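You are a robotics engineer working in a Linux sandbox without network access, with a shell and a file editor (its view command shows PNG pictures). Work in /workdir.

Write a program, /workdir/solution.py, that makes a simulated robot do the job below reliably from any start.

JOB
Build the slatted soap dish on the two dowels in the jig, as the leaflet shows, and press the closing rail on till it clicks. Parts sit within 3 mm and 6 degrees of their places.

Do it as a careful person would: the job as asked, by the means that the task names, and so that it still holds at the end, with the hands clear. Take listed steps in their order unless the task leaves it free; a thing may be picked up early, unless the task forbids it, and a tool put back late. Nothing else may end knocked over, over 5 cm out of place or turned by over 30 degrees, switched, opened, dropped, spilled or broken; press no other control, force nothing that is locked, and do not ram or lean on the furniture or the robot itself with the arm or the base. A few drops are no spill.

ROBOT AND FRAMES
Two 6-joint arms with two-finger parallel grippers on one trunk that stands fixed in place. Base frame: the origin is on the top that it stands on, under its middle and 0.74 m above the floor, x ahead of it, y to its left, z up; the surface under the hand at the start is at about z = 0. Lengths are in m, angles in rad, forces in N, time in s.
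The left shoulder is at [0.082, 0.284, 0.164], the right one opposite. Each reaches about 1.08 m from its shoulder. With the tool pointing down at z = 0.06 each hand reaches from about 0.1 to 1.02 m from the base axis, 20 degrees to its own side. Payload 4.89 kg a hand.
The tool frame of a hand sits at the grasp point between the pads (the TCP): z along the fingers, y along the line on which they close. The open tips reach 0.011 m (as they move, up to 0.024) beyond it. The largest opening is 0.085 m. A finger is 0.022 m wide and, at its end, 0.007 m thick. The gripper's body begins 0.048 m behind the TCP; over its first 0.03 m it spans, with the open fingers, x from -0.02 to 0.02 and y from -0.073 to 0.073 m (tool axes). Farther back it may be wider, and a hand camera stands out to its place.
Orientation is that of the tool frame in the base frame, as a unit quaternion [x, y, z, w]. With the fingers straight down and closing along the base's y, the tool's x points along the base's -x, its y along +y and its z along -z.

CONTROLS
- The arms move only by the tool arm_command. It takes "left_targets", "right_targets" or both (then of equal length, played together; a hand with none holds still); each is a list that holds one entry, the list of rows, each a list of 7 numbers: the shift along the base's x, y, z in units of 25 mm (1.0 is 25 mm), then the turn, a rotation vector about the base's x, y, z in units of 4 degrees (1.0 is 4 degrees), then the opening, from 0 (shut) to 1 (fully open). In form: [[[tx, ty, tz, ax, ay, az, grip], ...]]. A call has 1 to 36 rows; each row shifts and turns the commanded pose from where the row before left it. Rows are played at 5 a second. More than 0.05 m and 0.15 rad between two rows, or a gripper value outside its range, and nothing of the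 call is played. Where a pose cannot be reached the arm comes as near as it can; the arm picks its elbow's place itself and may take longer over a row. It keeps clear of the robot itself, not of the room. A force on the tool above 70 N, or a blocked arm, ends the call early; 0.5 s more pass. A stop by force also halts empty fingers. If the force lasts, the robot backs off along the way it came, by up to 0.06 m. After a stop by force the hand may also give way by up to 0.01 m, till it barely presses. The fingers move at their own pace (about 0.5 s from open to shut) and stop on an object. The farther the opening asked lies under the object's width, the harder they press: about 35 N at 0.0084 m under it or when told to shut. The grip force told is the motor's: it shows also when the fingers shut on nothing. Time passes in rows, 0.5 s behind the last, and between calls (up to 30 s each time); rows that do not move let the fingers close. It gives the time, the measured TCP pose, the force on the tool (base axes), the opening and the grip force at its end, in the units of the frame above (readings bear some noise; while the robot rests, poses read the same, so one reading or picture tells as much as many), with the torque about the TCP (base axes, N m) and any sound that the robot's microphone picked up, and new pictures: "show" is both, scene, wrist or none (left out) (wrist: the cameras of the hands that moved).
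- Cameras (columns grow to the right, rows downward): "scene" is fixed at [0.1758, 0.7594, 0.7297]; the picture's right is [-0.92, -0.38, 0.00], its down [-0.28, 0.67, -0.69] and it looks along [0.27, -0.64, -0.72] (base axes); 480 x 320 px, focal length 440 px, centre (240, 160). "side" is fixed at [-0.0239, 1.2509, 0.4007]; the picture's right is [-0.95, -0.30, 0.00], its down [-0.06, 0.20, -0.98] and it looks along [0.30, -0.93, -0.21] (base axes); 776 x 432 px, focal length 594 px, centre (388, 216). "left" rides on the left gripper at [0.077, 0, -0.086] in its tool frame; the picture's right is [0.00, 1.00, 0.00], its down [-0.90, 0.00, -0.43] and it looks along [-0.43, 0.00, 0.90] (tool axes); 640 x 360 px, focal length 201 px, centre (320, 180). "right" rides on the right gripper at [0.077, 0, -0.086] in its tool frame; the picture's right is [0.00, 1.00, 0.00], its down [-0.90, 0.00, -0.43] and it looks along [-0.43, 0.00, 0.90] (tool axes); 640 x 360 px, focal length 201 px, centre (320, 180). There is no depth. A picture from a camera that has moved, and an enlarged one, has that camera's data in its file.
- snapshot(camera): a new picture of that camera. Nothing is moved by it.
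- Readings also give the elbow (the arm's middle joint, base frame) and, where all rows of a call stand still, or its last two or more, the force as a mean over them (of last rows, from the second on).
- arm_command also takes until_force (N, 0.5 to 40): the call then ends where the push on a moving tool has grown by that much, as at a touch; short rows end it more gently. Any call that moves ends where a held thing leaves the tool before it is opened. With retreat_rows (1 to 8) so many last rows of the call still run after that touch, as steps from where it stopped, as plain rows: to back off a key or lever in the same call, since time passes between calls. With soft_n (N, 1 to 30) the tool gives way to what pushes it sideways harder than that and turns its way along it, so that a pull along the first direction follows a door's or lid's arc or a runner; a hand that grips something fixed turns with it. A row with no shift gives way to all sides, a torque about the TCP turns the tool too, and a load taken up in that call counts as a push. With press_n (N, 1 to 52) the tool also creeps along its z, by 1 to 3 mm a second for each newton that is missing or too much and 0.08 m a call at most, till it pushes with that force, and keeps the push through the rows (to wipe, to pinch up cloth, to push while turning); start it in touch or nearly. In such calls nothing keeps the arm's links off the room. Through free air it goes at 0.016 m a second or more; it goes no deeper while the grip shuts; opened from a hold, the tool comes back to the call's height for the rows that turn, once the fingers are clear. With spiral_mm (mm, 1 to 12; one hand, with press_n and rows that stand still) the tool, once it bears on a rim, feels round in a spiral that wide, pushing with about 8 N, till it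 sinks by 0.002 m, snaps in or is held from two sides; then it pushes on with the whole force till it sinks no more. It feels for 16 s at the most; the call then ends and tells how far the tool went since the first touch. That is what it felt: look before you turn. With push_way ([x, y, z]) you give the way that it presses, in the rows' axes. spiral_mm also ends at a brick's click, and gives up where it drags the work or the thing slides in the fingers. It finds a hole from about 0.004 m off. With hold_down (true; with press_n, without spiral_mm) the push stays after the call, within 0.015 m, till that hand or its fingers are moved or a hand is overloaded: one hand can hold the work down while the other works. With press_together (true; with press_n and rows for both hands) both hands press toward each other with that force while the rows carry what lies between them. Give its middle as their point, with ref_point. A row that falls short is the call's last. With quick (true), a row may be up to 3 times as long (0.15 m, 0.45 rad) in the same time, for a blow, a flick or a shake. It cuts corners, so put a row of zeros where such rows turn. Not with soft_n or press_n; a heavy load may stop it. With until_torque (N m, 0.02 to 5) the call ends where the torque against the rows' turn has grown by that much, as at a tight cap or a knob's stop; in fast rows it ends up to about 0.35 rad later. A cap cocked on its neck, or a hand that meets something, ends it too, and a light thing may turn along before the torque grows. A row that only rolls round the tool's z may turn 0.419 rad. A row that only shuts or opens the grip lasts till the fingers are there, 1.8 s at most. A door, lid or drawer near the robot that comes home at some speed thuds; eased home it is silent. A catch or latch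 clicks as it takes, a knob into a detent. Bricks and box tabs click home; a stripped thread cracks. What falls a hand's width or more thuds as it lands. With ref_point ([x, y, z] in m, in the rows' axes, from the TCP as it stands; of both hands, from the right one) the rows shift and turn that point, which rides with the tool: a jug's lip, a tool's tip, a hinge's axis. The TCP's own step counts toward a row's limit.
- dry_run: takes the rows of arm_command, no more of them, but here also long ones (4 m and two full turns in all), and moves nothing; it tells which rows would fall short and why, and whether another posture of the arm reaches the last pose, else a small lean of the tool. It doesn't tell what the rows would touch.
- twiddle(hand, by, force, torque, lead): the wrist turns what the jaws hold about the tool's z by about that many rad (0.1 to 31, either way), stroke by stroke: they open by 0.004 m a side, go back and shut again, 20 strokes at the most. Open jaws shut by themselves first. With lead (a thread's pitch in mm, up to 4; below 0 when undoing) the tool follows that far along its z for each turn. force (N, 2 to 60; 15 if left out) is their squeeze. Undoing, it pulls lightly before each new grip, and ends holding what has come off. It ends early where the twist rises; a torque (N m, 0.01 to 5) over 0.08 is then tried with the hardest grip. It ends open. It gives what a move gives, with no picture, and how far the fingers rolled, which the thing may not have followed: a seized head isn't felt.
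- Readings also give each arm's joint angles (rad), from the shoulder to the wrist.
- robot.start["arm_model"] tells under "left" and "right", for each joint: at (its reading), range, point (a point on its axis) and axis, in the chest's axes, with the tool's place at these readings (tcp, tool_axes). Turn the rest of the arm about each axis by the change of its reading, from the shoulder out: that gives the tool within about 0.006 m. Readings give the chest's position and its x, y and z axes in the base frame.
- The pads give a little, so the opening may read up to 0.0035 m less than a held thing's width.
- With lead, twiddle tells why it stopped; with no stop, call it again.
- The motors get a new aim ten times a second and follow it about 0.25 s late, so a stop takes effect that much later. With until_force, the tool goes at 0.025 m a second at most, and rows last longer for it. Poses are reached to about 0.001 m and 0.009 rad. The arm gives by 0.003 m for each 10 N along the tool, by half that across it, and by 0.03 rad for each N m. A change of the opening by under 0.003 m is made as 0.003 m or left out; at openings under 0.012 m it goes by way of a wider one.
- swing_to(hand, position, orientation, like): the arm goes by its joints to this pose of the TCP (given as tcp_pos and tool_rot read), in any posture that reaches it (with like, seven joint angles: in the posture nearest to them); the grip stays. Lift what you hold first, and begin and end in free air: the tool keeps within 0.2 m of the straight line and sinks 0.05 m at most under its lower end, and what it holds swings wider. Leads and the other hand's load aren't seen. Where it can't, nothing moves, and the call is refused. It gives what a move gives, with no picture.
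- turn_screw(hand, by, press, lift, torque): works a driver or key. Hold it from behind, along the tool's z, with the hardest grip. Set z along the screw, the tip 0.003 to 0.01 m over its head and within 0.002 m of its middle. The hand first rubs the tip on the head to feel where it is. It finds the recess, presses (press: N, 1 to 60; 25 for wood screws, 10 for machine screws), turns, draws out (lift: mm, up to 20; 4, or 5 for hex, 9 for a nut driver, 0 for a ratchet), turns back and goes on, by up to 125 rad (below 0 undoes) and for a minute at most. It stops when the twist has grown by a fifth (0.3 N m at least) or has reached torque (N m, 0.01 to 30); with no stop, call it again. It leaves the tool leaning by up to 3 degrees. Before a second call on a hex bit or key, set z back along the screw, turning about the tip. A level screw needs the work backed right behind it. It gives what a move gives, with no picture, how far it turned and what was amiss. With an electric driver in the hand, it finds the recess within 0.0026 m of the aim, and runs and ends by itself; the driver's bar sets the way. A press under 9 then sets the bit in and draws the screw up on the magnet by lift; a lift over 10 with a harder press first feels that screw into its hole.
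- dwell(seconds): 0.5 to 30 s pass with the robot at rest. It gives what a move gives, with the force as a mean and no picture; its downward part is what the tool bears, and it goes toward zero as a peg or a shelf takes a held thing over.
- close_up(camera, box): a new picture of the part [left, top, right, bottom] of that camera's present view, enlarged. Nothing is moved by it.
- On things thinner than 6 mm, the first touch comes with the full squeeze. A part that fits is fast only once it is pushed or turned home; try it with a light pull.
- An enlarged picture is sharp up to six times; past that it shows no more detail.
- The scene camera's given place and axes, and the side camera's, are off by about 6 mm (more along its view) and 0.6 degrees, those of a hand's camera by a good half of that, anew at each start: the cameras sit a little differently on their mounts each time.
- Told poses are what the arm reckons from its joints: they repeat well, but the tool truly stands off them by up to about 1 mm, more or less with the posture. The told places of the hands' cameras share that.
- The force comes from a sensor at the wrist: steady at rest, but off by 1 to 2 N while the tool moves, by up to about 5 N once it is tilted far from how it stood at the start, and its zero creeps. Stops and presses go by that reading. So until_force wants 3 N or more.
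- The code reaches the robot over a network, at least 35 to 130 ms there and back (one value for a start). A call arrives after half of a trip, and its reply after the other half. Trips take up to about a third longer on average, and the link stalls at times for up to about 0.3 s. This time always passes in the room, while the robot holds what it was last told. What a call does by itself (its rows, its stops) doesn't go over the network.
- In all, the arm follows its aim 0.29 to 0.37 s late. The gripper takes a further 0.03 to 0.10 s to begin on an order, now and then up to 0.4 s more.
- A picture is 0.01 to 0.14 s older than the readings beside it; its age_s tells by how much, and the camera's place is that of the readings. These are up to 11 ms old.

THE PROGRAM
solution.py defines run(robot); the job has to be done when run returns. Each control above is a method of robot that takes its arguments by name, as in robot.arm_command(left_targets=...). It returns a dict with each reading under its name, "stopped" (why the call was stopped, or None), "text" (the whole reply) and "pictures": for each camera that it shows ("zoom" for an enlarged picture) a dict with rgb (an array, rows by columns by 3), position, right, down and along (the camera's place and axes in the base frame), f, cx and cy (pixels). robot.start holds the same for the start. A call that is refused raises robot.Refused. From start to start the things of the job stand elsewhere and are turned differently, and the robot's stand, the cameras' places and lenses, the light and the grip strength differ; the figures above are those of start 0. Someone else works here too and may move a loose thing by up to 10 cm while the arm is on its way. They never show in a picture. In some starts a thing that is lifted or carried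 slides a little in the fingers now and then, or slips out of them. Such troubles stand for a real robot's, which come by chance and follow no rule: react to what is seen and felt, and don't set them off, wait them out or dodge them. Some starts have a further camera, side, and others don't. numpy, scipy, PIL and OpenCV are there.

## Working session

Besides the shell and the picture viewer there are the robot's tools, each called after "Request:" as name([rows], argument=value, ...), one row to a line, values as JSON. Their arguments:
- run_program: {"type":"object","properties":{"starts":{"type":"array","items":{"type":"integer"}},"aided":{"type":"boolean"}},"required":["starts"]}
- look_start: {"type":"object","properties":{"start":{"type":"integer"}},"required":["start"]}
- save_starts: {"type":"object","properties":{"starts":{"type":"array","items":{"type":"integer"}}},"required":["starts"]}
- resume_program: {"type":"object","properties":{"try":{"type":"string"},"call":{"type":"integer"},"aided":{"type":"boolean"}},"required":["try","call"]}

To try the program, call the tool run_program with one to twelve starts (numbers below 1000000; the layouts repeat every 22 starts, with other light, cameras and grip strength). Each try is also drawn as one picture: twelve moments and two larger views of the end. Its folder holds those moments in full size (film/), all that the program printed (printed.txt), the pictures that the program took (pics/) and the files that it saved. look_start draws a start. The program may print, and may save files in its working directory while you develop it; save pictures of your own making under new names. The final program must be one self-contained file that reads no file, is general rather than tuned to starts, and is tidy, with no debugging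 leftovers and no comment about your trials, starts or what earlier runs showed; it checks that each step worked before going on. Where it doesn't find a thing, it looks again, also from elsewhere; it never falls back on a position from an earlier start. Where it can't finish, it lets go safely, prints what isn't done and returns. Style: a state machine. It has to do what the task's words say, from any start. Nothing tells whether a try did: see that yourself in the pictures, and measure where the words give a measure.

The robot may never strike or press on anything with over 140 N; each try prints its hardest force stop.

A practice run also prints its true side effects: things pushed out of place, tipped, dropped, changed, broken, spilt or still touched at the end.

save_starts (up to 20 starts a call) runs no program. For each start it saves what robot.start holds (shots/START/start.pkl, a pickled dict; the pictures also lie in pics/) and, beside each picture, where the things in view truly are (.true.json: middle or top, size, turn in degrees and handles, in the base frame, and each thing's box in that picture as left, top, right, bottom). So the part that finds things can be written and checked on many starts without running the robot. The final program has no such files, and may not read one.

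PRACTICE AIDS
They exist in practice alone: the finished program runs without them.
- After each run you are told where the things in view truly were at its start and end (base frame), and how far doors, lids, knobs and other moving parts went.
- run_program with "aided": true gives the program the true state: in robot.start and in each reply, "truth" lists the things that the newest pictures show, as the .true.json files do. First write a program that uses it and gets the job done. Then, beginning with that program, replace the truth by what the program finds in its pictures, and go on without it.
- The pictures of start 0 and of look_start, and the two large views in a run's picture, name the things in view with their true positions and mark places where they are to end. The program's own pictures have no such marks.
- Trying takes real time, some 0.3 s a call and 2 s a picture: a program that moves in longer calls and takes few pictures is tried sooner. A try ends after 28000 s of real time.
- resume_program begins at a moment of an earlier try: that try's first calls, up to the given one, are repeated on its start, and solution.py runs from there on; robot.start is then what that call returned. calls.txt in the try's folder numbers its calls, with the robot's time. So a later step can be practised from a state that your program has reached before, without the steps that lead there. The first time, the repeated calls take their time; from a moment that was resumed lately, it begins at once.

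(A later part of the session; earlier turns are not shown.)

```bash
cd /workdir; cat src/a_head.py src/b_geom.py src/c_edges.py
```

```text
"""Builds the slatted soap dish on the two dowels in the jig."""
from dataclasses import dataclass, replace
from enum import Enum, auto
from functools import lru_cache

import cv2
import numpy as np
from scipy.ndimage import gaussian_filter1d, map_coordinates
from scipy.spatial.transform import Rotation

# The kit (m). The long axis of a bar is its x, its holes run along its z.
SIZE = {"ring": (0.016, 0.016, 0.010), "slat": (0.120, 0.019, 0.008), "rail": (0.120, 0.026, 0.012)}
LEAFLET_ORDER = ["ring", "ring", "slat"] * 4 + ["ring", "ring", "rail"]
BASE_TOP = 0.020
DOWEL_OFFSET = 0.040
DOWEL_RADIUS = 0.003
DOWEL_LENGTH = 0.091
DOWEL_TIP_RADIUS = 0.002
DOWEL_TAPER = 0.002
DOWEL_TOP = BASE_TOP + DOWEL_LENGTH
JIG_SIZE = (0.160, 0.060, 0.018)
JIG_TABS = (0.200, 0.024, 0.012)

# The robot; the hand in its tool frame.
ARM_BASE = np.array([0.06, 0.42, 0.0])
WRIST_OFFSET = 0.134
FULL_OPENING = 0.085
TIP_REACH = 0.024
PAD_HALF_WIDTH = 0.011
PALM = 0.048
SHIFT_UNIT, TURN_UNIT = 0.025, np.radians(4)
SHIFT_STEP, TURN_STEP = 0.001, 0.009
TRAVEL_Z, HIGH_Z = 0.150, 0.320
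CAMERA_AT = np.array([0.0769, 0.0, -0.0865])
CAMERA_AXES = np.array([[0.0, -0.90257, -0.43054], [1.0, 0.0, 0.0], [0.0, -0.43054, 0.90257]])
UP = np.array([0.0, 0.0, 1.0])


# ---------------------------------------------------------------- geometry

def turn(vector):
    """The rotation matrix of a rotation vector."""
    return cv2.Rodrigues(np.asarray(vector, float))[0]


def turn_between(new, old):
    """The rotation vector that carries one orientation into another."""
    return Rotation.from_matrix(new @ old.T).as_rotvec()


def heading(yaw):
    return np.array([np.cos(yaw), np.sin(yaw), 0.0])


def wrap(angle, centre=0.0, period=2 * np.pi):
    """The equivalent of an angle that lies nearest to centre."""
    return centre + (angle - centre + period / 2) % period - period / 2


def circle(radius, z, count=40):
    a = np.linspace(0, 2 * np.pi, count, endpoint=False)
    return np.column_stack([radius * np.cos(a), radius * np.sin(a), np.full(count, z)])


def box(size):
    return np.array([[x, y, z] for x in (-0.5, 0.5) for y in (-0.5, 0.5) for z in (-0.5, 0.5)]) * size


def solid(kind):
    """The corners of a part's convex shape, about its middle."""
    length, width, height = SIZE[kind]
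    if kind == "ring":
        return np.vstack([circle(width / 2, -height / 2), circle(width / 2, height / 2)])
    return box((length, width, height))


def base_solid():
    """What shows of the base rail above the jig, about the middle of its top."""
    height = BASE_TOP - JIG_SIZE[2]
    return box((*SIZE["rail"][:2], height)) - height / 2 * UP


def dowel_solid(side):
    """A dowel, about the middle of the base rail's top."""
    rims = [circle(DOWEL_RADIUS, 0.0), circle(DOWEL_RADIUS, DOWEL_LENGTH - DOWEL_TAPER),
            circle(DOWEL_TIP_RADIUS, DOWEL_LENGTH)]
    return np.vstack(rims) + [side * DOWEL_OFFSET, 0, 0]


def frame_corners():
    """The corners of the base rail and of both its dowels."""
    return np.vstack([base_solid(), dowel_solid(-1), dowel_solid(1)])


@dataclass
class Body:
    """A rigid thing and its pose in the base frame."""
    kind: str
    pos: np.ndarray
    rot: np.ndarray
    support: float = 0.0

    @property
    def yaw(self):
        """The heading of a bar, or of the hole of a ring that lies on its side."""
        axis = self.rot[:, 2 if self.kind == "ring" and not self.is_flat else 0]
        return np.arctan2(axis[1], axis[0])

    @property
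    def is_flat(self):
        return abs(self.rot[2, 2]) > 0.95

    @property
    def lies_level(self):
        """Whether a part lies flat on the table itself."""
        return self.is_flat and self.top < SIZE[self.kind][2] + 0.001

    @property
    def bottom(self):
        return self.corners()[:, 2].min()

    @property
    def top(self):
        return self.corners()[:, 2].max()

    def place(self, points):
        return np.asarray(points) @ self.rot.T + self.pos

    def corners(self):
        return self.place(solid(self.kind))

    def moved(self, step):
        """The body shifted by step[:3] and turned about its middle by step[3:]."""
        return replace(self, pos=self.pos + step[:3], rot=turn(step[3:]) @ self.rot)


@dataclass
class Camera:
    """A pinhole camera; the columns of axes are the picture's right, down and along."""
    pos: np.ndarray
    axes: np.ndarray
    f: float
    centre: np.ndarray

    def corrected(self, mount):
        """The camera shifted by mount[:3] and turned by mount[3:], both in its own axes."""
        return replace(self, pos=self.pos + self.axes @ mount[:3], axes=self.axes @ turn(mount[3:]))

    def project(self, points):
        local = (np.asarray(points) - self.pos) @ self.axes
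        return self.centre + self.f * local[..., :2] / np.maximum(local[..., 2:], 1e-3)

    def on_plane(self, pixels, z):
        """Where the lines of sight through the pixels meet the level plane at height z."""
        xy = (np.asarray(pixels, float) - self.centre) / self.f
        rays = np.concatenate([xy, np.ones_like(xy[..., :1])], -1) @ self.axes.T
        return self.pos + rays * (z - self.pos[2]) / np.minimum(rays[..., 2:], -1e-3)

    def scale(self, point):
        """Pixels to the metre at a point."""
        return self.f / max((point - self.pos) @ self.axes[:, 2], 1e-3)


# ---------------------------------------------------------------- outlines in pictures

class View:
    """A picture, white-balanced on its grey surfaces, with the camera that took it."""

    def __init__(self, picture, mount):
        axes = np.column_stack([picture["right"], picture["down"], picture["along"]])
        self.told = Camera(np.array(picture["position"], float), Rotation.from_matrix(axes).as_matrix(),
                           picture["f"], np.array([picture["cx"], picture["cy"]]) - 0.5)
        self.camera = self.told.corrected(mount)
        rgb = cv2.GaussianBlur(picture["rgb"].astype(np.float32), (0, 0), 0.7)
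        sample = rgb[::4, ::4].reshape(-1, 3)
        grey = sample[(np.ptp(sample, axis=1) < 0.25 * sample.max(1)) & (sample.min(1) > 50)]
        white = np.median(grey, axis=0) if len(grey) > 100 else np.full(3, 128.0, np.float32)
        self.rgb = rgb / white
        red, green, blue = cv2.split(self.rgb)
        self.warmth = (red - blue) / (red + green + blue + 0.15)
        self.darkness = -0.25 * np.log(red + 0.25)
        self.yellowness = (green - blue) / np.maximum(red - blue, 0.02)

    def contrast(self, kind):
        """An image in which a thing of this kind is brighter than what lies round it."""
        return self.darkness + 2 * np.minimum(self.warmth, 0.1) if kind == "ring" else self.warmth

    def contains(self, pixels, margin=0.0):
        high = np.array(self.rgb.shape[1::-1]) - 1 - margin
        return np.all((pixels >= margin) & (pixels <= high), axis=-1)


def sample(image, pixels):
    return map_coordinates(image, [pixels[..., 1], pixels[..., 0]], order=1, mode="nearest")


def hull_of(pixels):
    return cv2.convexHull(pixels.astype(np.float32), returnPoints=False)[:, 0]


def covered(pixels, corners, margin=0.0):
    """Which pixels lie within the convex hull of some corner pixels, widened by a margin."""
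    hull = corners[hull_of(corners)]
    sides = np.roll(hull, -1, 0) - hull
    normals = np.column_stack([sides[:, 1], -sides[:, 0]]) / (np.linalg.norm(sides, axis=1)[:, None] + 1e-9)
    return np.all(pixels @ normals.T - np.sum(hull * normals, 1) < margin, axis=-1)


def silhouette(camera, body, corners):
    """Evenly spaced points (body frame) on a convex solid's outline, and its outward normals in the picture."""
    pixels = camera.project(body.place(corners))
    first = hull_of(pixels)
    second = np.roll(first, -1)
    sides = pixels[second] - pixels[first]
    lengths = np.linalg.norm(sides, axis=1) + 1e-9
    ends = np.cumsum(lengths)
    count = int(np.clip(ends[-1] / 2.5, 24, 300))
    along = (np.arange(count) + 0.5) / count * ends[-1]
    side = np.searchsorted(ends, along)
    share = (1 - (ends[side] - along) / lengths[side])[:, None]
    normals = np.column_stack([sides[side, 1], -sides[side, 0]]) / lengths[side, None]
    return corners[first[side]] * (1 - share) + corners[second[side]] * share, normals


@dataclass
class Edges:
    """Points of a body's outline, each with the edge that was found for it in a picture."""
    points: np.ndarray
    normals: np.ndarray
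    found: np.ndarray
    clear: np.ndarray

    def misfit(self, camera, body, halo):
        """How far the outline lies outside the edges (m), given how far blur makes the thing seem to reach."""
        gaps = np.sum((camera.project(body.place(self.points)) - self.found) * self.normals, 1)
        return gaps / camera.scale(body.pos) + halo


def find_edges(image, camera, body, points, normals, reach):
    """Looks along each normal, as far as reach (m), for the step from the thing to its background."""
    pixels = camera.project(body.place(points))
    span = max(reach * camera.scale(body.pos), 2.0)
    offsets = np.arange(-np.ceil(span) - 3, np.ceil(span) + 3.1, 0.5)
    lines = pixels[:, None] + offsets[None, :, None] * normals[:, None]
    tangents = normals[:, None, ::-1] * [1, -1]
    profiles = np.mean([sample(image, lines + t * tangents) for t in (-1.2, 0.0, 1.2)], axis=0)
    slopes = -2 * gaussian_filter1d(profiles, 1.6, axis=1, order=1, mode="nearest")
    preference = np.where(np.abs(offsets) <= span, 1 - 0.5 * (offsets / span) ** 2, 0)
    best = np.clip(np.argmax(slopes * preference, axis=1), 1, len(offsets) - 2)
    before, peak, after = (slopes[np.arange(len(best)), best + k] for k in (-1, 0, 1))
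    shift = np.clip(0.5 * (before - after) / np.minimum(before - 2 * peak + after, -1e-9), -1, 1)
    found = pixels + (offsets[best] + 0.5 * shift)[:, None] * normals
    return Edges(points, normals, found, peak > 0.008)


def solve(residuals, count, tolerance, prior):
    """Robust least squares over count small parameters, which prior (1 / their spread) holds near zero."""
    x = np.zeros(count)
    base = residuals(x)
    jacobian = np.column_stack([(residuals(step) - base) / 1e-5 for step in np.eye(count) * 1e-5])
    for _ in range(5):
        gaps = base + jacobian @ x
        weights = 1 / (1 + (gaps / tolerance) ** 2) ** 2 / tolerance ** 2
        normal = jacobian.T @ (jacobian * weights[:, None]) + np.diag(np.square(prior))
        x = -np.linalg.solve(normal, jacobian.T @ (weights * base))
    return x


def trace_part(view, part, reach, shown=None):
    """The edges of a part; shown tells which points (base frame) nothing hides."""
    points, normals = silhouette(view.camera, part, solid(part.kind))
    keep = view.contains(view.camera.project(part.place(points)), 2)
    if shown is not None:
        keep &= shown(part.place(points))
    return find_edges(view.contrast(part.kind), view.camera, part, points[keep], normals[keep], reach)


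def trace_jig(view, jig, reach):
    """The edges of the base rail and its dowels."""
    camera = view.camera
    solids = [base_solid(), dowel_solid(-1), dowel_solid(1)]
    margin = 0.002 * camera.scale(jig.pos)
    points, normals = [], []
    for corners in solids:
        rim, outward = silhouette(camera, jig, corners)
        pixels = camera.project(jig.place(rim))
        keep = view.contains(pixels, 2)
        for other in solids:
            if other is not corners:
                keep &= ~covered(pixels, camera.project(jig.place(other)), margin)
        points.append(rim[keep])
        normals.append(outward[keep])
    return find_edges(view.warmth, camera, jig, np.vstack(points), np.vstack(normals), reach)


def fit(body, views, trace, freedom, reaches):
    """Fits a body's pose to its edges in the views.

    The rows of freedom are the motions (shift, turn) that are open to it, each as large as
    it is likely to be. The result's support is the share of its outline that the edges bear out.
    """
    freedom = np.asarray(freedom, float)
    sizes = np.linalg.norm(freedom, axis=1)
    ways = freedom / sizes[:, None]
    pixel = 1 / min(view.camera.scale(body.pos) for view in views)
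    for reach in reaches:
        edges = [(view.camera, trace(view, body, reach)) for view in views]
        if sum(e.clear.sum() for _, e in edges) < 10:
            return replace(body, support=0.0)

        def residuals(x):
            trial = body.moved(x[1:] @ ways)
            return np.concatenate([e.misfit(camera, trial, x[0])[e.clear] for camera, e in edges])

        step = solve(residuals, len(ways) + 1, max(reach / 2.5, 0.6 * pixel), 1 / np.append(0.3 * pixel, sizes))
        body, halo = body.moved(step[1:] @ ways), np.clip(step[0], -0.5 * pixel, 1.3 * pixel)
    near = [e.clear & (np.abs(e.misfit(camera, body, halo)) < max(0.0004, pixel)) for camera, e in edges]
    return replace(body, support=float(np.concatenate(near).mean()))


ANY_WAY = np.diag([0.01, 0.01, 0.01, 0.05, 0.05, 0.2])
UPRIGHT = ANY_WAY[[0, 1, 2, 5]]
ON_TABLE = ANY_WAY[[0, 1, 5]]
LEANING = np.diag([0.01, 0.01, 0.01, 0.2, 0.2, 0.2])


def calibrate(views, jig):
    """Finds how the camera sits on its mount, and the jig's pose, from views of the jig from several sides."""
    seen = []
    for view in views:
        own = fit(jig, [view], trace_jig, UPRIGHT, (0.012, 0.008, 0.004, 0.002))
        own = fit(own, [view], trace_jig, ANY_WAY, (0.002, 0.001, 0.0007))
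        if own.support > 0.6:
            seen.append((view.told, trace_jig(view, own, 0.0007)))
    if len(seen) < 5:
        return np.zeros(6), replace(jig, support=0.0)
    mount, halo = np.zeros(6), 0.0
    for tolerance in (0.01, 0.003, 0.001, 0.0005, 0.0004):

        def residuals(x):
            trial = jig.moved(x[6:12])
            return np.concatenate([e.misfit(told.corrected(mount + x[:6]), trial, halo + x[12])[e.clear]
                                   for told, e in seen])

        step = solve(residuals, 13, tolerance, np.full(13, 20.0))
        mount, jig, halo = mount + step[:6], jig.moved(step[6:12]), halo + step[12]
    return mount, replace(jig, support=float(np.mean(np.abs(residuals(np.zeros(13))) < 0.0005)))
```

```bash
cd /workdir; cat src/d_find.py
```

```text
# ---------------------------------------------------------------- finding things on the table

CELL = 0.002
GRID = np.stack(np.meshgrid(np.arange(-0.25, 0.9, CELL), np.arange(-0.55, 0.8, CELL)), -1)
FLAT = np.eye(3)
ON_EDGE = turn([np.pi / 2, 0, 0])


def cells(points):
    """The grid's columns and rows under some points."""
    nearest = np.round((points[:, :2] - GRID[0, 0]) / CELL)
    return tuple(np.clip(nearest, 0, np.array(GRID.shape[1::-1]) - 1).astype(np.int32).T)


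def disc(radius):
    return cv2.getStructuringElement(cv2.MORPH_ELLIPSE, (2 * round(radius / CELL) + 1,) * 2)


def from_above(view, z, *images):
    """Lays images of a view onto the grid, as if all in them were at height z; unseen cells are 0."""
    pixels = view.camera.project(np.dstack([GRID, np.full(GRID.shape[:2], z)])).astype(np.float32)
    return [cv2.remap(image.astype(np.float32), pixels, None, cv2.INTER_LINEAR) for image in images]


def hull_mask(view, solids):
    """The pixels that some convex solids cover."""
    mask = np.zeros(view.warmth.shape, np.uint8)
    for corners in solids:
        cv2.fillConvexPoly(mask, cv2.convexHull(np.round(view.camera.project(corners)).astype(np.int32)), 1)
    return mask > 0


def bare_table(view):
    """The pixels of the wide, smooth, grey areas of a picture."""
    level = np.log(cv2.GaussianBlur(view.rgb.mean(2), (0, 0), 1.0) + 0.1)
    smooth = (np.hypot(*np.gradient(level)) < 0.02) & (np.abs(cv2.GaussianBlur(view.warmth, (0, 0), 1.0)) < 0.035)
    smooth = cv2.morphologyEx(smooth.astype(np.uint8), cv2.MORPH_OPEN, np.ones((3, 3)))
    _, labels, stats, _ = cv2.connectedComponentsWithStats(smooth, connectivity=4)
    areas = stats[:, cv2.CC_STAT_AREA]
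    brightness = np.bincount(labels.ravel(), view.rgb[..., 1].ravel()) / np.maximum(areas, 1)
    areas = np.where((np.abs(brightness - 1) < 0.4) & (np.arange(len(areas)) > 0), areas, 0)
    return cv2.dilate((areas > 0.2 * areas.max())[labels].astype(np.uint8), np.ones((5, 5))) > 0


def wood(view, kind):
    """The pixels that have the colour of a slat or of a rail."""
    if kind == "slat":
        return (view.warmth > 0.09) & (view.yellowness > 0.42)
    return (view.warmth > 0.16) & (view.yellowness < 0.42)


def resting(kind, xy, yaw, floor=0.0, lie=FLAT):
    """A part that lies on a level surface."""
    rot = turn(yaw * UP) @ lie
    return Body(kind, np.array([*xy[:2], floor - (solid(kind) @ rot[2]).min()]), rot, 1.0)


def ring_seeds(view, floor):
    """Rings where a picture shows small, dark brown spots."""
    blue, warmth, seen = from_above(view, floor + 0.005, view.rgb[..., 2], view.warmth, np.ones(view.warmth.shape))
    core = disc(0.006) / disc(0.006).sum()
    around = disc(0.018) - np.pad(disc(0.014), 2)
    behind = cv2.filter2D(blue, -1, around) / np.maximum(cv2.filter2D(seen, -1, around), 1e-3)
    shade = cv2.filter2D(blue, -1, core) / np.maximum(behind, 1e-3)
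    warmth = cv2.filter2D(warmth, -1, core)
    shade[(cv2.erode(seen, disc(0.010)) < 1) | (warmth < 0.03) | (warmth > 0.18)] = 1.0
    return [resting("ring", xy, 0.0, floor) for xy in GRID[(shade < 0.7) & (shade == cv2.erode(shade, disc(0.010)))]]


def bar_seeds(view, kind, floor, shown=True):
    """Bars where they cover most of a patch of their colour."""
    length, width, height = SIZE[kind]
    area = length * width / CELL ** 2
    mask = (from_above(view, floor + height / 2, wood(view, kind) & shown)[0] > 0.5).astype(np.uint8)
    _, labels, stats, _ = cv2.connectedComponentsWithStats(mask)
    seeds = []
    for label in np.flatnonzero(np.abs(stats[:, cv2.CC_STAT_AREA] / area - 2.0) < 1.7):
        points = GRID[labels == label]
        while len(points) > 0.3 * area:
            options = []
            for yaw in np.linspace(0, np.pi, 60, endpoint=False):
                local = points @ turn(yaw * UP)[:2, :2]
                across = np.linspace(local[:, 1].min(), local[:, 1].max(), 40)
                weights = np.exp(-2 * ((local[:, 1] - across[:, None]) / width) ** 2).sum(1)
                options.append((weights.max(), yaw, np.abs(local[:, 1] - across[weights.argmax()]) < 0.8 * width))
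            _, yaw, taken = max(options, key=lambda option: option[0])
            if 0.7 * length < np.ptp(points[taken] @ heading(yaw)[:2]) < 1.35 * length:
                seeds.append(resting(kind, points[taken].mean(0), yaw, floor))
            points = points[~taken]
    return seeds


def has_colour(view, part):
    """Whether the picture shows the part's colour within its outline."""
    inside = view.camera.project(part.place(np.vstack([0.75 * solid(part.kind), 0.55 * solid(part.kind)])))
    if part.kind == "ring":
        return 0.035 < np.median(sample(view.warmth, inside)) < 0.19 and np.median(sample(view.rgb[..., 2], inside)) < 0.9
    return sample(wood(view, part.kind).astype(np.float32), inside).mean() > 0.45


def identify(view, guess):
    """Fits a part that lies about where it is guessed: flat, else tipped over or leaning. None if there is none."""
    kind, floor = guess.kind, max(guess.bottom, 0.0)
    reaches = (0.007, 0.004, 0.002, 0.001)
    best = fit(resting(kind, guess.pos, guess.yaw, floor), [view], trace_part, ON_TABLE, reaches)
    if best.support < 0.85:
        yaws = guess.yaw + np.arange(4 if kind == "ring" else 1) * np.pi / 4
        others = [fit(resting(kind, guess.pos, yaw, floor, ON_EDGE), [view], trace_part, ON_TABLE, reaches)
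                  for yaw in yaws]
        if kind != "ring":
            others.append(fit(guess, [view], trace_part, LEANING, (0.010, 0.007, *reaches)))
        other = max(others, key=lambda part: part.support)
        if other.support > best.support + 0.2 and other.bottom > -0.006:
            best = other
    return best if best.support > 0.5 and has_colour(view, best) else None


def table_around(view, table, body, corners, gap):
    """The share of bare table at some distance round a solid's outline."""
    points, normals = silhouette(view.camera, body, corners)
    pixels = view.camera.project(body.place(points)) + normals * gap * view.camera.scale(body.pos)
    pixels = pixels[view.contains(pixels)]
    return sample(table.astype(np.float32), pixels).mean() if len(pixels) else 0.0


def find_parts(view, table, was_clear):
    """The loose parts that a picture shows whole, told by their outline and by the bare table round them."""
    parts = []
    for seed in ring_seeds(view, 0.0) + bar_seeds(view, "slat", 0.0) + bar_seeds(view, "rail", 0.0):
        part = identify(view, seed) if table_around(view, table, seed, solid(seed.kind), 0.010) > 0.3 else None
        if part is None or not view.contains(view.camera.project(part.corners()), 1).all():
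            continue
        evidence = part.support + table_around(view, table, part, solid(part.kind), 0.010)
        if evidence > (1.3 if was_clear(part.corners()) else 1.45 if part.lies_level else 1.7):
            parts.append(part)
    return parts


def find_strays(view, kind, jig, stack):
    """The parts of a kind that lie on or against the jig, or on the stack in it."""
    def local(part):
        return np.abs((part.pos - jig.pos) @ jig.rot)[:2]

    def is_built_in(part):
        if kind == "ring":
            return np.linalg.norm(local(part) - [DOWEL_OFFSET, 0]) < 0.009
        return local(part)[1] < 0.012 and abs(wrap(part.yaw - jig.yaw, 0.0, np.pi)) < 0.3

    if kind == "ring":
        seeds = [seed for seed in ring_seeds(view, JIG_SIZE[2]) if np.all(local(seed) < np.divide(JIG_SIZE[:2], 2))]
        seeds += [seed for seed in ring_seeds(view, stack[:, 2].max()) if np.all(local(seed) < (0.06, 0.012))]
    else:
        seeds = bar_seeds(view, kind, JIG_SIZE[2] / 2, ~hull_mask(view, [stack]))
        seeds = [seed for seed in seeds if np.all(local(seed) < (0.16, 0.10))]
        seeds += [resting(kind, seed.pos, seed.yaw, floor) for seed in seeds for floor in (0.0, JIG_SIZE[2])]
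        seeds = [seed for seed in seeds if seed.bottom < 0.001 or np.all(local(seed) < np.divide(JIG_SIZE[:2], 2))]
    parts = [identify(view, seed) for seed in seeds if not is_built_in(seed)]
    return [part for part in parts if part and part.support > 0.6 and not is_built_in(part)]


def find_jigs(view, table):
    """The rails that a picture shows sunk in a jig, with two dowels standing in them."""
    jigs = []
    for seed in bar_seeds(view, "rail", BASE_TOP - SIZE["rail"][2] / 2):
        jig = Body("jig", seed.pos, turn(wrap(seed.yaw, -np.pi / 2, np.pi) * UP))
        is_whole = view.contains(view.camera.project(jig.place(frame_corners()))).all()
        if is_whole and table_around(view, table, jig, base_solid(), 0.008) < 0.35:
            jigs.append(fit(jig, [view], trace_jig, ON_TABLE, (0.008, 0.004, 0.002)))
    return [jig for jig in jigs if jig.support > 0.5]


def most_borne_out(jigs):
    """Of the sightings of a jig, the one that most others agree with."""
    def agreement(jig):
        return jig.support + sum(other.support for other in jigs if np.linalg.norm(other.pos - jig.pos) < 0.012)

    return max(jigs, key=agreement, default=None)


def tint_at(view, ring):
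    """How strongly brown a picture is on the near side of a ring's place: a ring is dull beside slats and rails."""
    wall = ring.place(np.vstack([circle(0.0062, z) for z in (-0.001, 0.003)]))
    near = wall[(wall - ring.pos)[:, :2] @ (view.camera.pos - ring.pos)[:2] > 0]
    return np.median(sample(view.rgb[..., 0] - view.rgb[..., 2], view.camera.project(near)))


def distinct(parts):
    """Of sightings of the same part, the best one."""
    kept = []
    for part in sorted(parts, key=lambda p: -p.support):
        if all(other.kind != part.kind or np.linalg.norm(other.pos - part.pos) > 0.014 for other in kept):
            kept.append(part)
    return kept
```

```bash
cd /workdir; cat src/e_hand.py src/f_room.py
```

```text
# ---------------------------------------------------------------- the arm

class Setback(Exception):
    """A step that did not go as planned."""


@dataclass
class Pose:
    """A pose of the tool. At yaw 0 its camera is on the robot's side; pitch leans the hand toward its heading."""
    pos: np.ndarray
    yaw: float = 0.0
    pitch: float = 0.0

    @property
    def rot(self):
        return turn(self.yaw * UP) @ np.diag([-1.0, 1.0, -1.0]) @ turn([0, self.pitch, 0])

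    @property
    def neutral_yaw(self):
        """The yaw at which the wrist's last joint is in the middle of its range."""
        x, y, _ = self.pos - 0.25 * self.rot[:, 2] - ARM_BASE
        return np.arctan2(y, x) + np.arcsin(min(WRIST_OFFSET / np.hypot(x, y), 0.9))

    @property
    def radius(self):
        return np.linalg.norm((self.pos - ARM_BASE)[:2])

    def outside(self, radius):
        """The nearest pose that is at least this far from the axis of the arm's base."""
        return self.shifted((self.pos - ARM_BASE) * [1, 1, 0] * max(radius / self.radius - 1, 0))

    def at_height(self, z):
        return replace(self, pos=np.array([*self.pos[:2], z]))

    def shifted(self, shift):
        return replace(self, pos=self.pos + shift)

    def place(self, points):
        return points @ self.rot.T + self.pos


def route(start, goal):
    """Poses that lead from start to goal, straight but for a bend round the arm's base."""
    count = 1 + int(np.linalg.norm(goal.pos - start.pos) / 0.06 + abs(goal.yaw - start.yaw) / 1.0)
    ends = [[*pose.pos, pose.yaw, pose.pitch, min(pose.radius, 0.3)] for pose in (start, goal)]
    return [Pose(np.array(pos), yaw, pitch).outside(radius) for *pos, yaw, pitch, radius in np.linspace(*ends, count + 1)[1:]]


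class Hand:
    """One arm with its gripper and its camera."""

    def __init__(self, robot, side):
        self.robot = robot
        self.side = side
        self.mount = np.zeros(6)
        self.offset = np.zeros(3)
        self.heard_click = False
        self.note(robot.start)
        self.opening = min(self.width, FULL_OPENING)

    def note(self, reading):
        self.reading = reading
        self.heard_click |= any(line.startswith("heard") and ("snap" in line or "click" in line)
                                for line in reading.get("text", "").splitlines())
        self.pos = reading[f"{self.side}_tcp_pos"] + self.offset
        self.rot = Rotation.from_quat(reading[f"{self.side}_tool_rot"]).as_matrix()

    @property
    def width(self):
        return self.reading[f"{self.side}_grip_width"]

    @property
    def force(self):
        return np.array(self.reading[f"{self.side}_force"], float)

    @property
    def pose(self):
        rot = self.rot
        pose = Pose(self.pos, np.arctan2(-rot[0, 1], rot[1, 1]), np.arctan2(rot[2, 0], -rot[2, 2]))
        return replace(pose, yaw=wrap(pose.yaw, pose.neutral_yaw))

    def row(self, shift=(0, 0, 0), spin=(0, 0, 0)):
        return [float(v) for v in (*np.divide(shift, SHIFT_UNIT), *np.divide(spin, TURN_UNIT),
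                                   self.opening / FULL_OPENING)]

    def rows(self, poses, stride, twist=0.13):
        """Rows that lead through the poses, none longer than stride (m) or twist (rad)."""
        pos, rot, rows = self.pos, self.rot, []
        for pose in poses:
            shift, spin = pose.pos - pos, turn_between(pose.rot, rot)
            count = int(np.ceil(max(np.linalg.norm(shift) / stride, np.linalg.norm(spin) / twist, 1)))
            rows += [self.row(shift / count, spin / count)] * count
            pos, rot = pose.pos, pose.rot
        return rows

    def play(self, rows, **options):
        """Plays rows and tells why they were stopped, or None."""
        for first in range(0, len(rows), 36):
            targets = {f"{self.side}_targets": [rows[first:first + 36]]}
            self.note(self.robot.arm_command(**targets, show="none", **options))
            if self.reading["stopped"]:
                return self.reading["stopped"]
        return None

    def can_reach(self, poses):
        reply = self.robot.dry_run(**{f"{self.side}_targets": [self.rows(poses, 1.0, 3.0)]})
        return reply["text"].startswith("every row is in reach")

    def move(self, *poses):
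        """Moves through free air."""
        goal = poses[-1]
        for way in (poses, [goal]):
            stopped = self.play(self.rows(way, 0.04))
            if stopped:
                raise Setback(stopped)
            if np.linalg.norm(goal.pos - self.pos) < 0.005 and np.linalg.norm(turn_between(goal.rot, self.rot)) < 0.05:
                return
        raise Setback("the arm fell short of its goal")

    def feel(self, shift, force, stride=0.005):
        """Shifts slowly and tells whether something resisted with the given force before the end."""
        count = int(np.ceil(np.linalg.norm(shift) / stride)) or 1
        stopped = self.play([self.row(shift / count)] * count, until_force=force)
        if stopped and "force" not in stopped:
            raise Setback(stopped)
        return bool(stopped)

    def settle(self, pos, rot):
        """Takes out what is left of the way to a pose, in the whole steps by which the arm's aim moves."""
        for share in (1.0, 0.85, 0.75):
            axes = self.rot
            shift = (pos - self.pos) @ axes / SHIFT_STEP
            shift = np.round(shift) * (np.abs(shift) * share > [0.5, 0.5, 1.0]) * SHIFT_STEP
            spin = turn_between(rot, axes) @ axes / TURN_STEP
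            spin = np.round(spin) * (np.abs(spin) * share > [1.0, 1.0, 0.5]) * TURN_STEP
            if not shift.any() and not spin.any():
                return
            count = 1 + int(max(np.linalg.norm(shift) / 0.02, np.linalg.norm(spin) / 0.1))
            stopped = self.play([self.row(axes @ shift / count, axes @ spin / count)] * count + [self.row()])
            if stopped:
                raise Setback(stopped)

    def set_opening(self, opening):
        self.opening = min(opening, FULL_OPENING)
        self.play([self.row()] * 2)

    def picture(self, frame):
        """An enlarged picture. Its camera's pose also renews the tool's, so that both are in one frame."""
        reply = self.robot.close_up(camera=self.side, box=[float(edge) for edge in frame])
        view = View(reply["pictures"]["zoom"], self.mount)
        self.rot = Rotation.from_matrix(view.told.axes @ CAMERA_AXES.T).as_matrix()
        self.pos = view.told.pos - self.rot @ CAMERA_AT
        self.offset += 0.2 * (self.pos - self.reading[f"{self.side}_tcp_pos"] - self.offset)
        return view

    def look(self, points, margin):
        """A view, as enlarged as it can be, of some points with a margin (m) round them."""
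        camera = Camera(self.pos + self.rot @ CAMERA_AT, self.rot @ CAMERA_AXES, 200.0, np.array([320.0, 180.0]))
        camera = camera.corrected(self.mount)
        pixels = camera.project(points)
        half = np.ptp(pixels, axis=0) / 2 + margin * max(camera.scale(point) for point in points) + 3
        half = camera.centre * np.clip((half / camera.centre).max(), 1 / 6, 1)
        middle = np.clip((pixels.min(0) + pixels.max(0)) / 2, half, 2 * camera.centre - half)
        return self.picture([*(middle - half), *(middle + half)])

    def into_tool_frame(self, body):
        return replace(body, pos=(body.pos - self.pos) @ self.rot, rot=self.rot.T @ body.rot)

    def into_base_frame(self, body):
        return replace(body, pos=self.pos + self.rot @ body.pos, rot=self.rot @ body.rot)


# ---------------------------------------------------------------- room for the hand

def block(low, high, spacing=0.008):
    """Points that fill a box."""
    axes = [np.linspace(a, b, int(np.ceil((b - a) / spacing)) + 1) for a, b in zip(low, high)]
    return np.stack(np.meshgrid(*axes), -1).reshape(-1, 3)


@lru_cache(maxsize=None)
def hand_shape(opening):
    """Points on the fingers, body, camera and wrist of the hand, in its tool frame."""
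    pad, half = PAD_HALF_WIDTH, opening / 2
    finger = np.vstack([block((-pad, half, 0.004), (pad, half + 0.007, TIP_REACH), 0.005),
                        block((-pad, half, -0.018), (pad, half + 0.016, 0.004)),
                        block((-0.016, half, -PALM), (0.016, half + 0.032, -0.018))])
    body = block((-0.020, -0.070, -0.078), (0.020, 0.070, -PALM))
    wrist = [circle(radius, z) for z in np.arange(-0.078, -0.32, -0.012)
             for radius in (0.025, 0.045 if z > -0.17 else 0.062)]
    return np.vstack([finger, finger * [1, -1, 1], body, block(CAMERA_AT - 0.026, CAMERA_AT + 0.026), *wrist])


def jig_solids(jig, height):
    """The stack as far as it is built to a height, the jig with its tabs, and the dowels with room for rings."""
    def standing(size, along=0.0):
        return jig.place(box(size) + [along, 0.0, size[2] / 2 - BASE_TOP])

    width = SIZE["rail" if height < BASE_TOP + 0.001 else "slat"][1]
    dowels = [standing((*SIZE["ring"][:2], DOWEL_TOP), side * DOWEL_OFFSET) for side in (-1, 1)]
    return [np.vstack([standing((SIZE["rail"][0], width, height)), jig.place(base_solid())]),
            standing(JIG_SIZE), standing(JIG_TABS), *dowels]


class Room:
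    """What stands on the table besides the kit. Whatever is not seen to be clear counts as a steep hill."""

    MARGINS = (0.002, 0.006, 0.012, 0.020)

    def __init__(self):
        self.clear = np.zeros(GRID.shape[:2], bool)
        self.robot = (np.linalg.norm(GRID - ARM_BASE[:2], axis=2) < 0.2) | (np.linalg.norm(GRID, axis=2) < 0.13)
        self.hills = None
        self.levels = []

    def note(self, views, tables, solids):
        """Marks as clear what the views show as bare table or as one of the given solids."""
        for view, table in zip(views, tables):
            table, known = from_above(view, 0.0, table, hull_mask(view, solids))
            self.clear |= (table > 0.5) | (cv2.dilate(known, disc(0.012)) > 0.5)
        clutter = cv2.morphologyEx((~self.clear & ~self.robot).astype(np.uint8), cv2.MORPH_OPEN, disc(0.004))
        depth = cv2.distanceTransform(clutter, cv2.DIST_L2, 3) * CELL
        self.hills = np.where(clutter > 0, np.minimum(0.03 + 1.7 * depth, 0.28), -1.0).astype(np.float32)

    def was_clear(self, points):
        return bool(self.clear[cells(points)[::-1]].all())

    def furnish(self, solids):
        """Builds the height map from the hills and the given solids, widened by each of the margins."""
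        heights = np.full_like(self.hills, -1.0)
        for corners in sorted(solids, key=lambda corners: corners[:, 2].max()):
            footprint = cv2.convexHull(np.column_stack(cells(corners)))
            cv2.fillConvexPoly(heights, footprint, float(corners[:, 2].max()))
        self.levels = [cv2.dilate(np.maximum(heights, self.hills), disc(margin)) for margin in self.MARGINS]

    def clearance(self, points):
        """How many of the margins the points keep."""
        under = cells(points)[::-1]
        return sum(bool(np.all(points[:, 2] > level[under] + margin / 3))
                   for level, margin in zip(self.levels, self.MARGINS))

    def way(self, start, goal, shape):
        """A route that is clear for a shape: direct, else along the robot's side of the table, else over the top."""
        near, far = sorted((start, goal), key=lambda pose: pose.pos[0])
        corner = far.shifted([near.pos[0] - far.pos[0], 0, 0]).outside(near.radius)
        for via in ([], [corner], [pose.at_height(max(pose.pos[2], HIGH_Z)) for pose in (start, goal)]):
            stops = [start, *via, goal]
            poses = [pose for leg in zip(stops, stops[1:]) for pose in route(*leg)]
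            if all(self.clearance(pose.place(shape)) for pose in poses[:-1]):
                break
        return poses


@dataclass
class Grasp:
    """A way to take a part: the hand's yaw and pitch, and how far ahead of the part's middle the pads close."""
    part: Body
    yaw: float
    pitch: float = 0.0
    offset: float = 0.0

    @property
    def width(self):
        return np.ptp(self.part.corners() @ heading(self.yaw + np.pi / 2))

    @property
    def opening(self):
        return round(self.width + 0.013, 3)

    @property
    def is_square(self):
        """Whether the part can go onto the dowels as it is held."""
        return self.part.lies_level and self.pitch == 0 and abs(self.offset) < 0.012

    @property
    def awkwardness(self):
        return 4 * (not self.is_square) + 3 * self.pitch + 4 * abs(self.offset) / SIZE[self.part.kind][0]

    @property
    def pose(self):
        """The pose in which the pads' lower corners are just above the part's underside."""
        part, ahead = self.part, self.offset * heading(self.yaw)
        underside = part.pos[2] + part.rot[2, 0] * (ahead @ part.rot[:, 0]) - np.abs(part.rot[2, 1:]) @ SIZE[part.kind][1:] / 2
        pose = Pose(part.pos + ahead, self.yaw, self.pitch)
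        pose = pose.at_height(max(underside, 0.0) + 0.002 + PAD_HALF_WIDTH * abs(np.sin(self.pitch)))
        pose = pose.shifted(-TIP_REACH * pose.rot[:, 2])
        return replace(pose, yaw=wrap(self.yaw, pose.neutral_yaw))

    def following(self, part):
        """The same grasp on the part as it is now seen."""
        if part.kind == "ring" and part.is_flat:
            return replace(self, part=part)
        return replace(self, part=part, yaw=wrap(part.yaw, self.yaw, np.pi))


def way_in(pose):
    """The poses through which the hand comes down to a pose on the table; it looks from the last of them."""
    if pose.pitch == 0:
        return [pose.at_height(TRAVEL_Z)]
    near = pose.shifted(0.03 * UP - 0.05 * pose.rot[:, 2])
    return [near.outside(0.3).at_height(TRAVEL_Z + 0.01), near]


def grasps_on(part):
    """All the ways of taking a part that the wrist's range allows."""
    if part.kind == "ring":
        yaws = np.arange(24) * np.pi / 12 if part.is_flat else (part.yaw, part.yaw + np.pi)
        ways = [(pitch, offset) for pitch in (0, 0.3, 0.5, 0.75) for offset in (0.0, 0.006)]
    else:
        yaws = part.yaw, part.yaw + np.pi
        ways = [(0, offset) for offset in (0.0, 0.009, -0.009, 0.04, -0.04)]
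        ways += [(0.3, 0.04), (0.5, 0.04), (0.75, 0.04), (0.75, 0.052), (1.0, 0.052), (1.2, 0.052)]
    grasps = [Grasp(part, yaw, pitch, offset) for yaw in yaws for pitch, offset in ways]
    return [grasp for grasp in grasps if is_within_range(grasp.pose)]


def cheapest(options, count=150):
    """The choices of some (cost, choice) pairs that are possible at all, the cheapest first."""
    return [choice for cost, choice in sorted(options, key=lambda option: option[0])[:count] if np.isfinite(cost)]


def is_within_range(pose):
    """A quick test of the wrist's turn and of its distance from the arm's base."""
    wrist = pose.shifted(-0.2 * pose.rot[:, 2])
    return abs(pose.yaw - pose.neutral_yaw) < 2.8 and 0.23 < wrist.radius < 0.8
```

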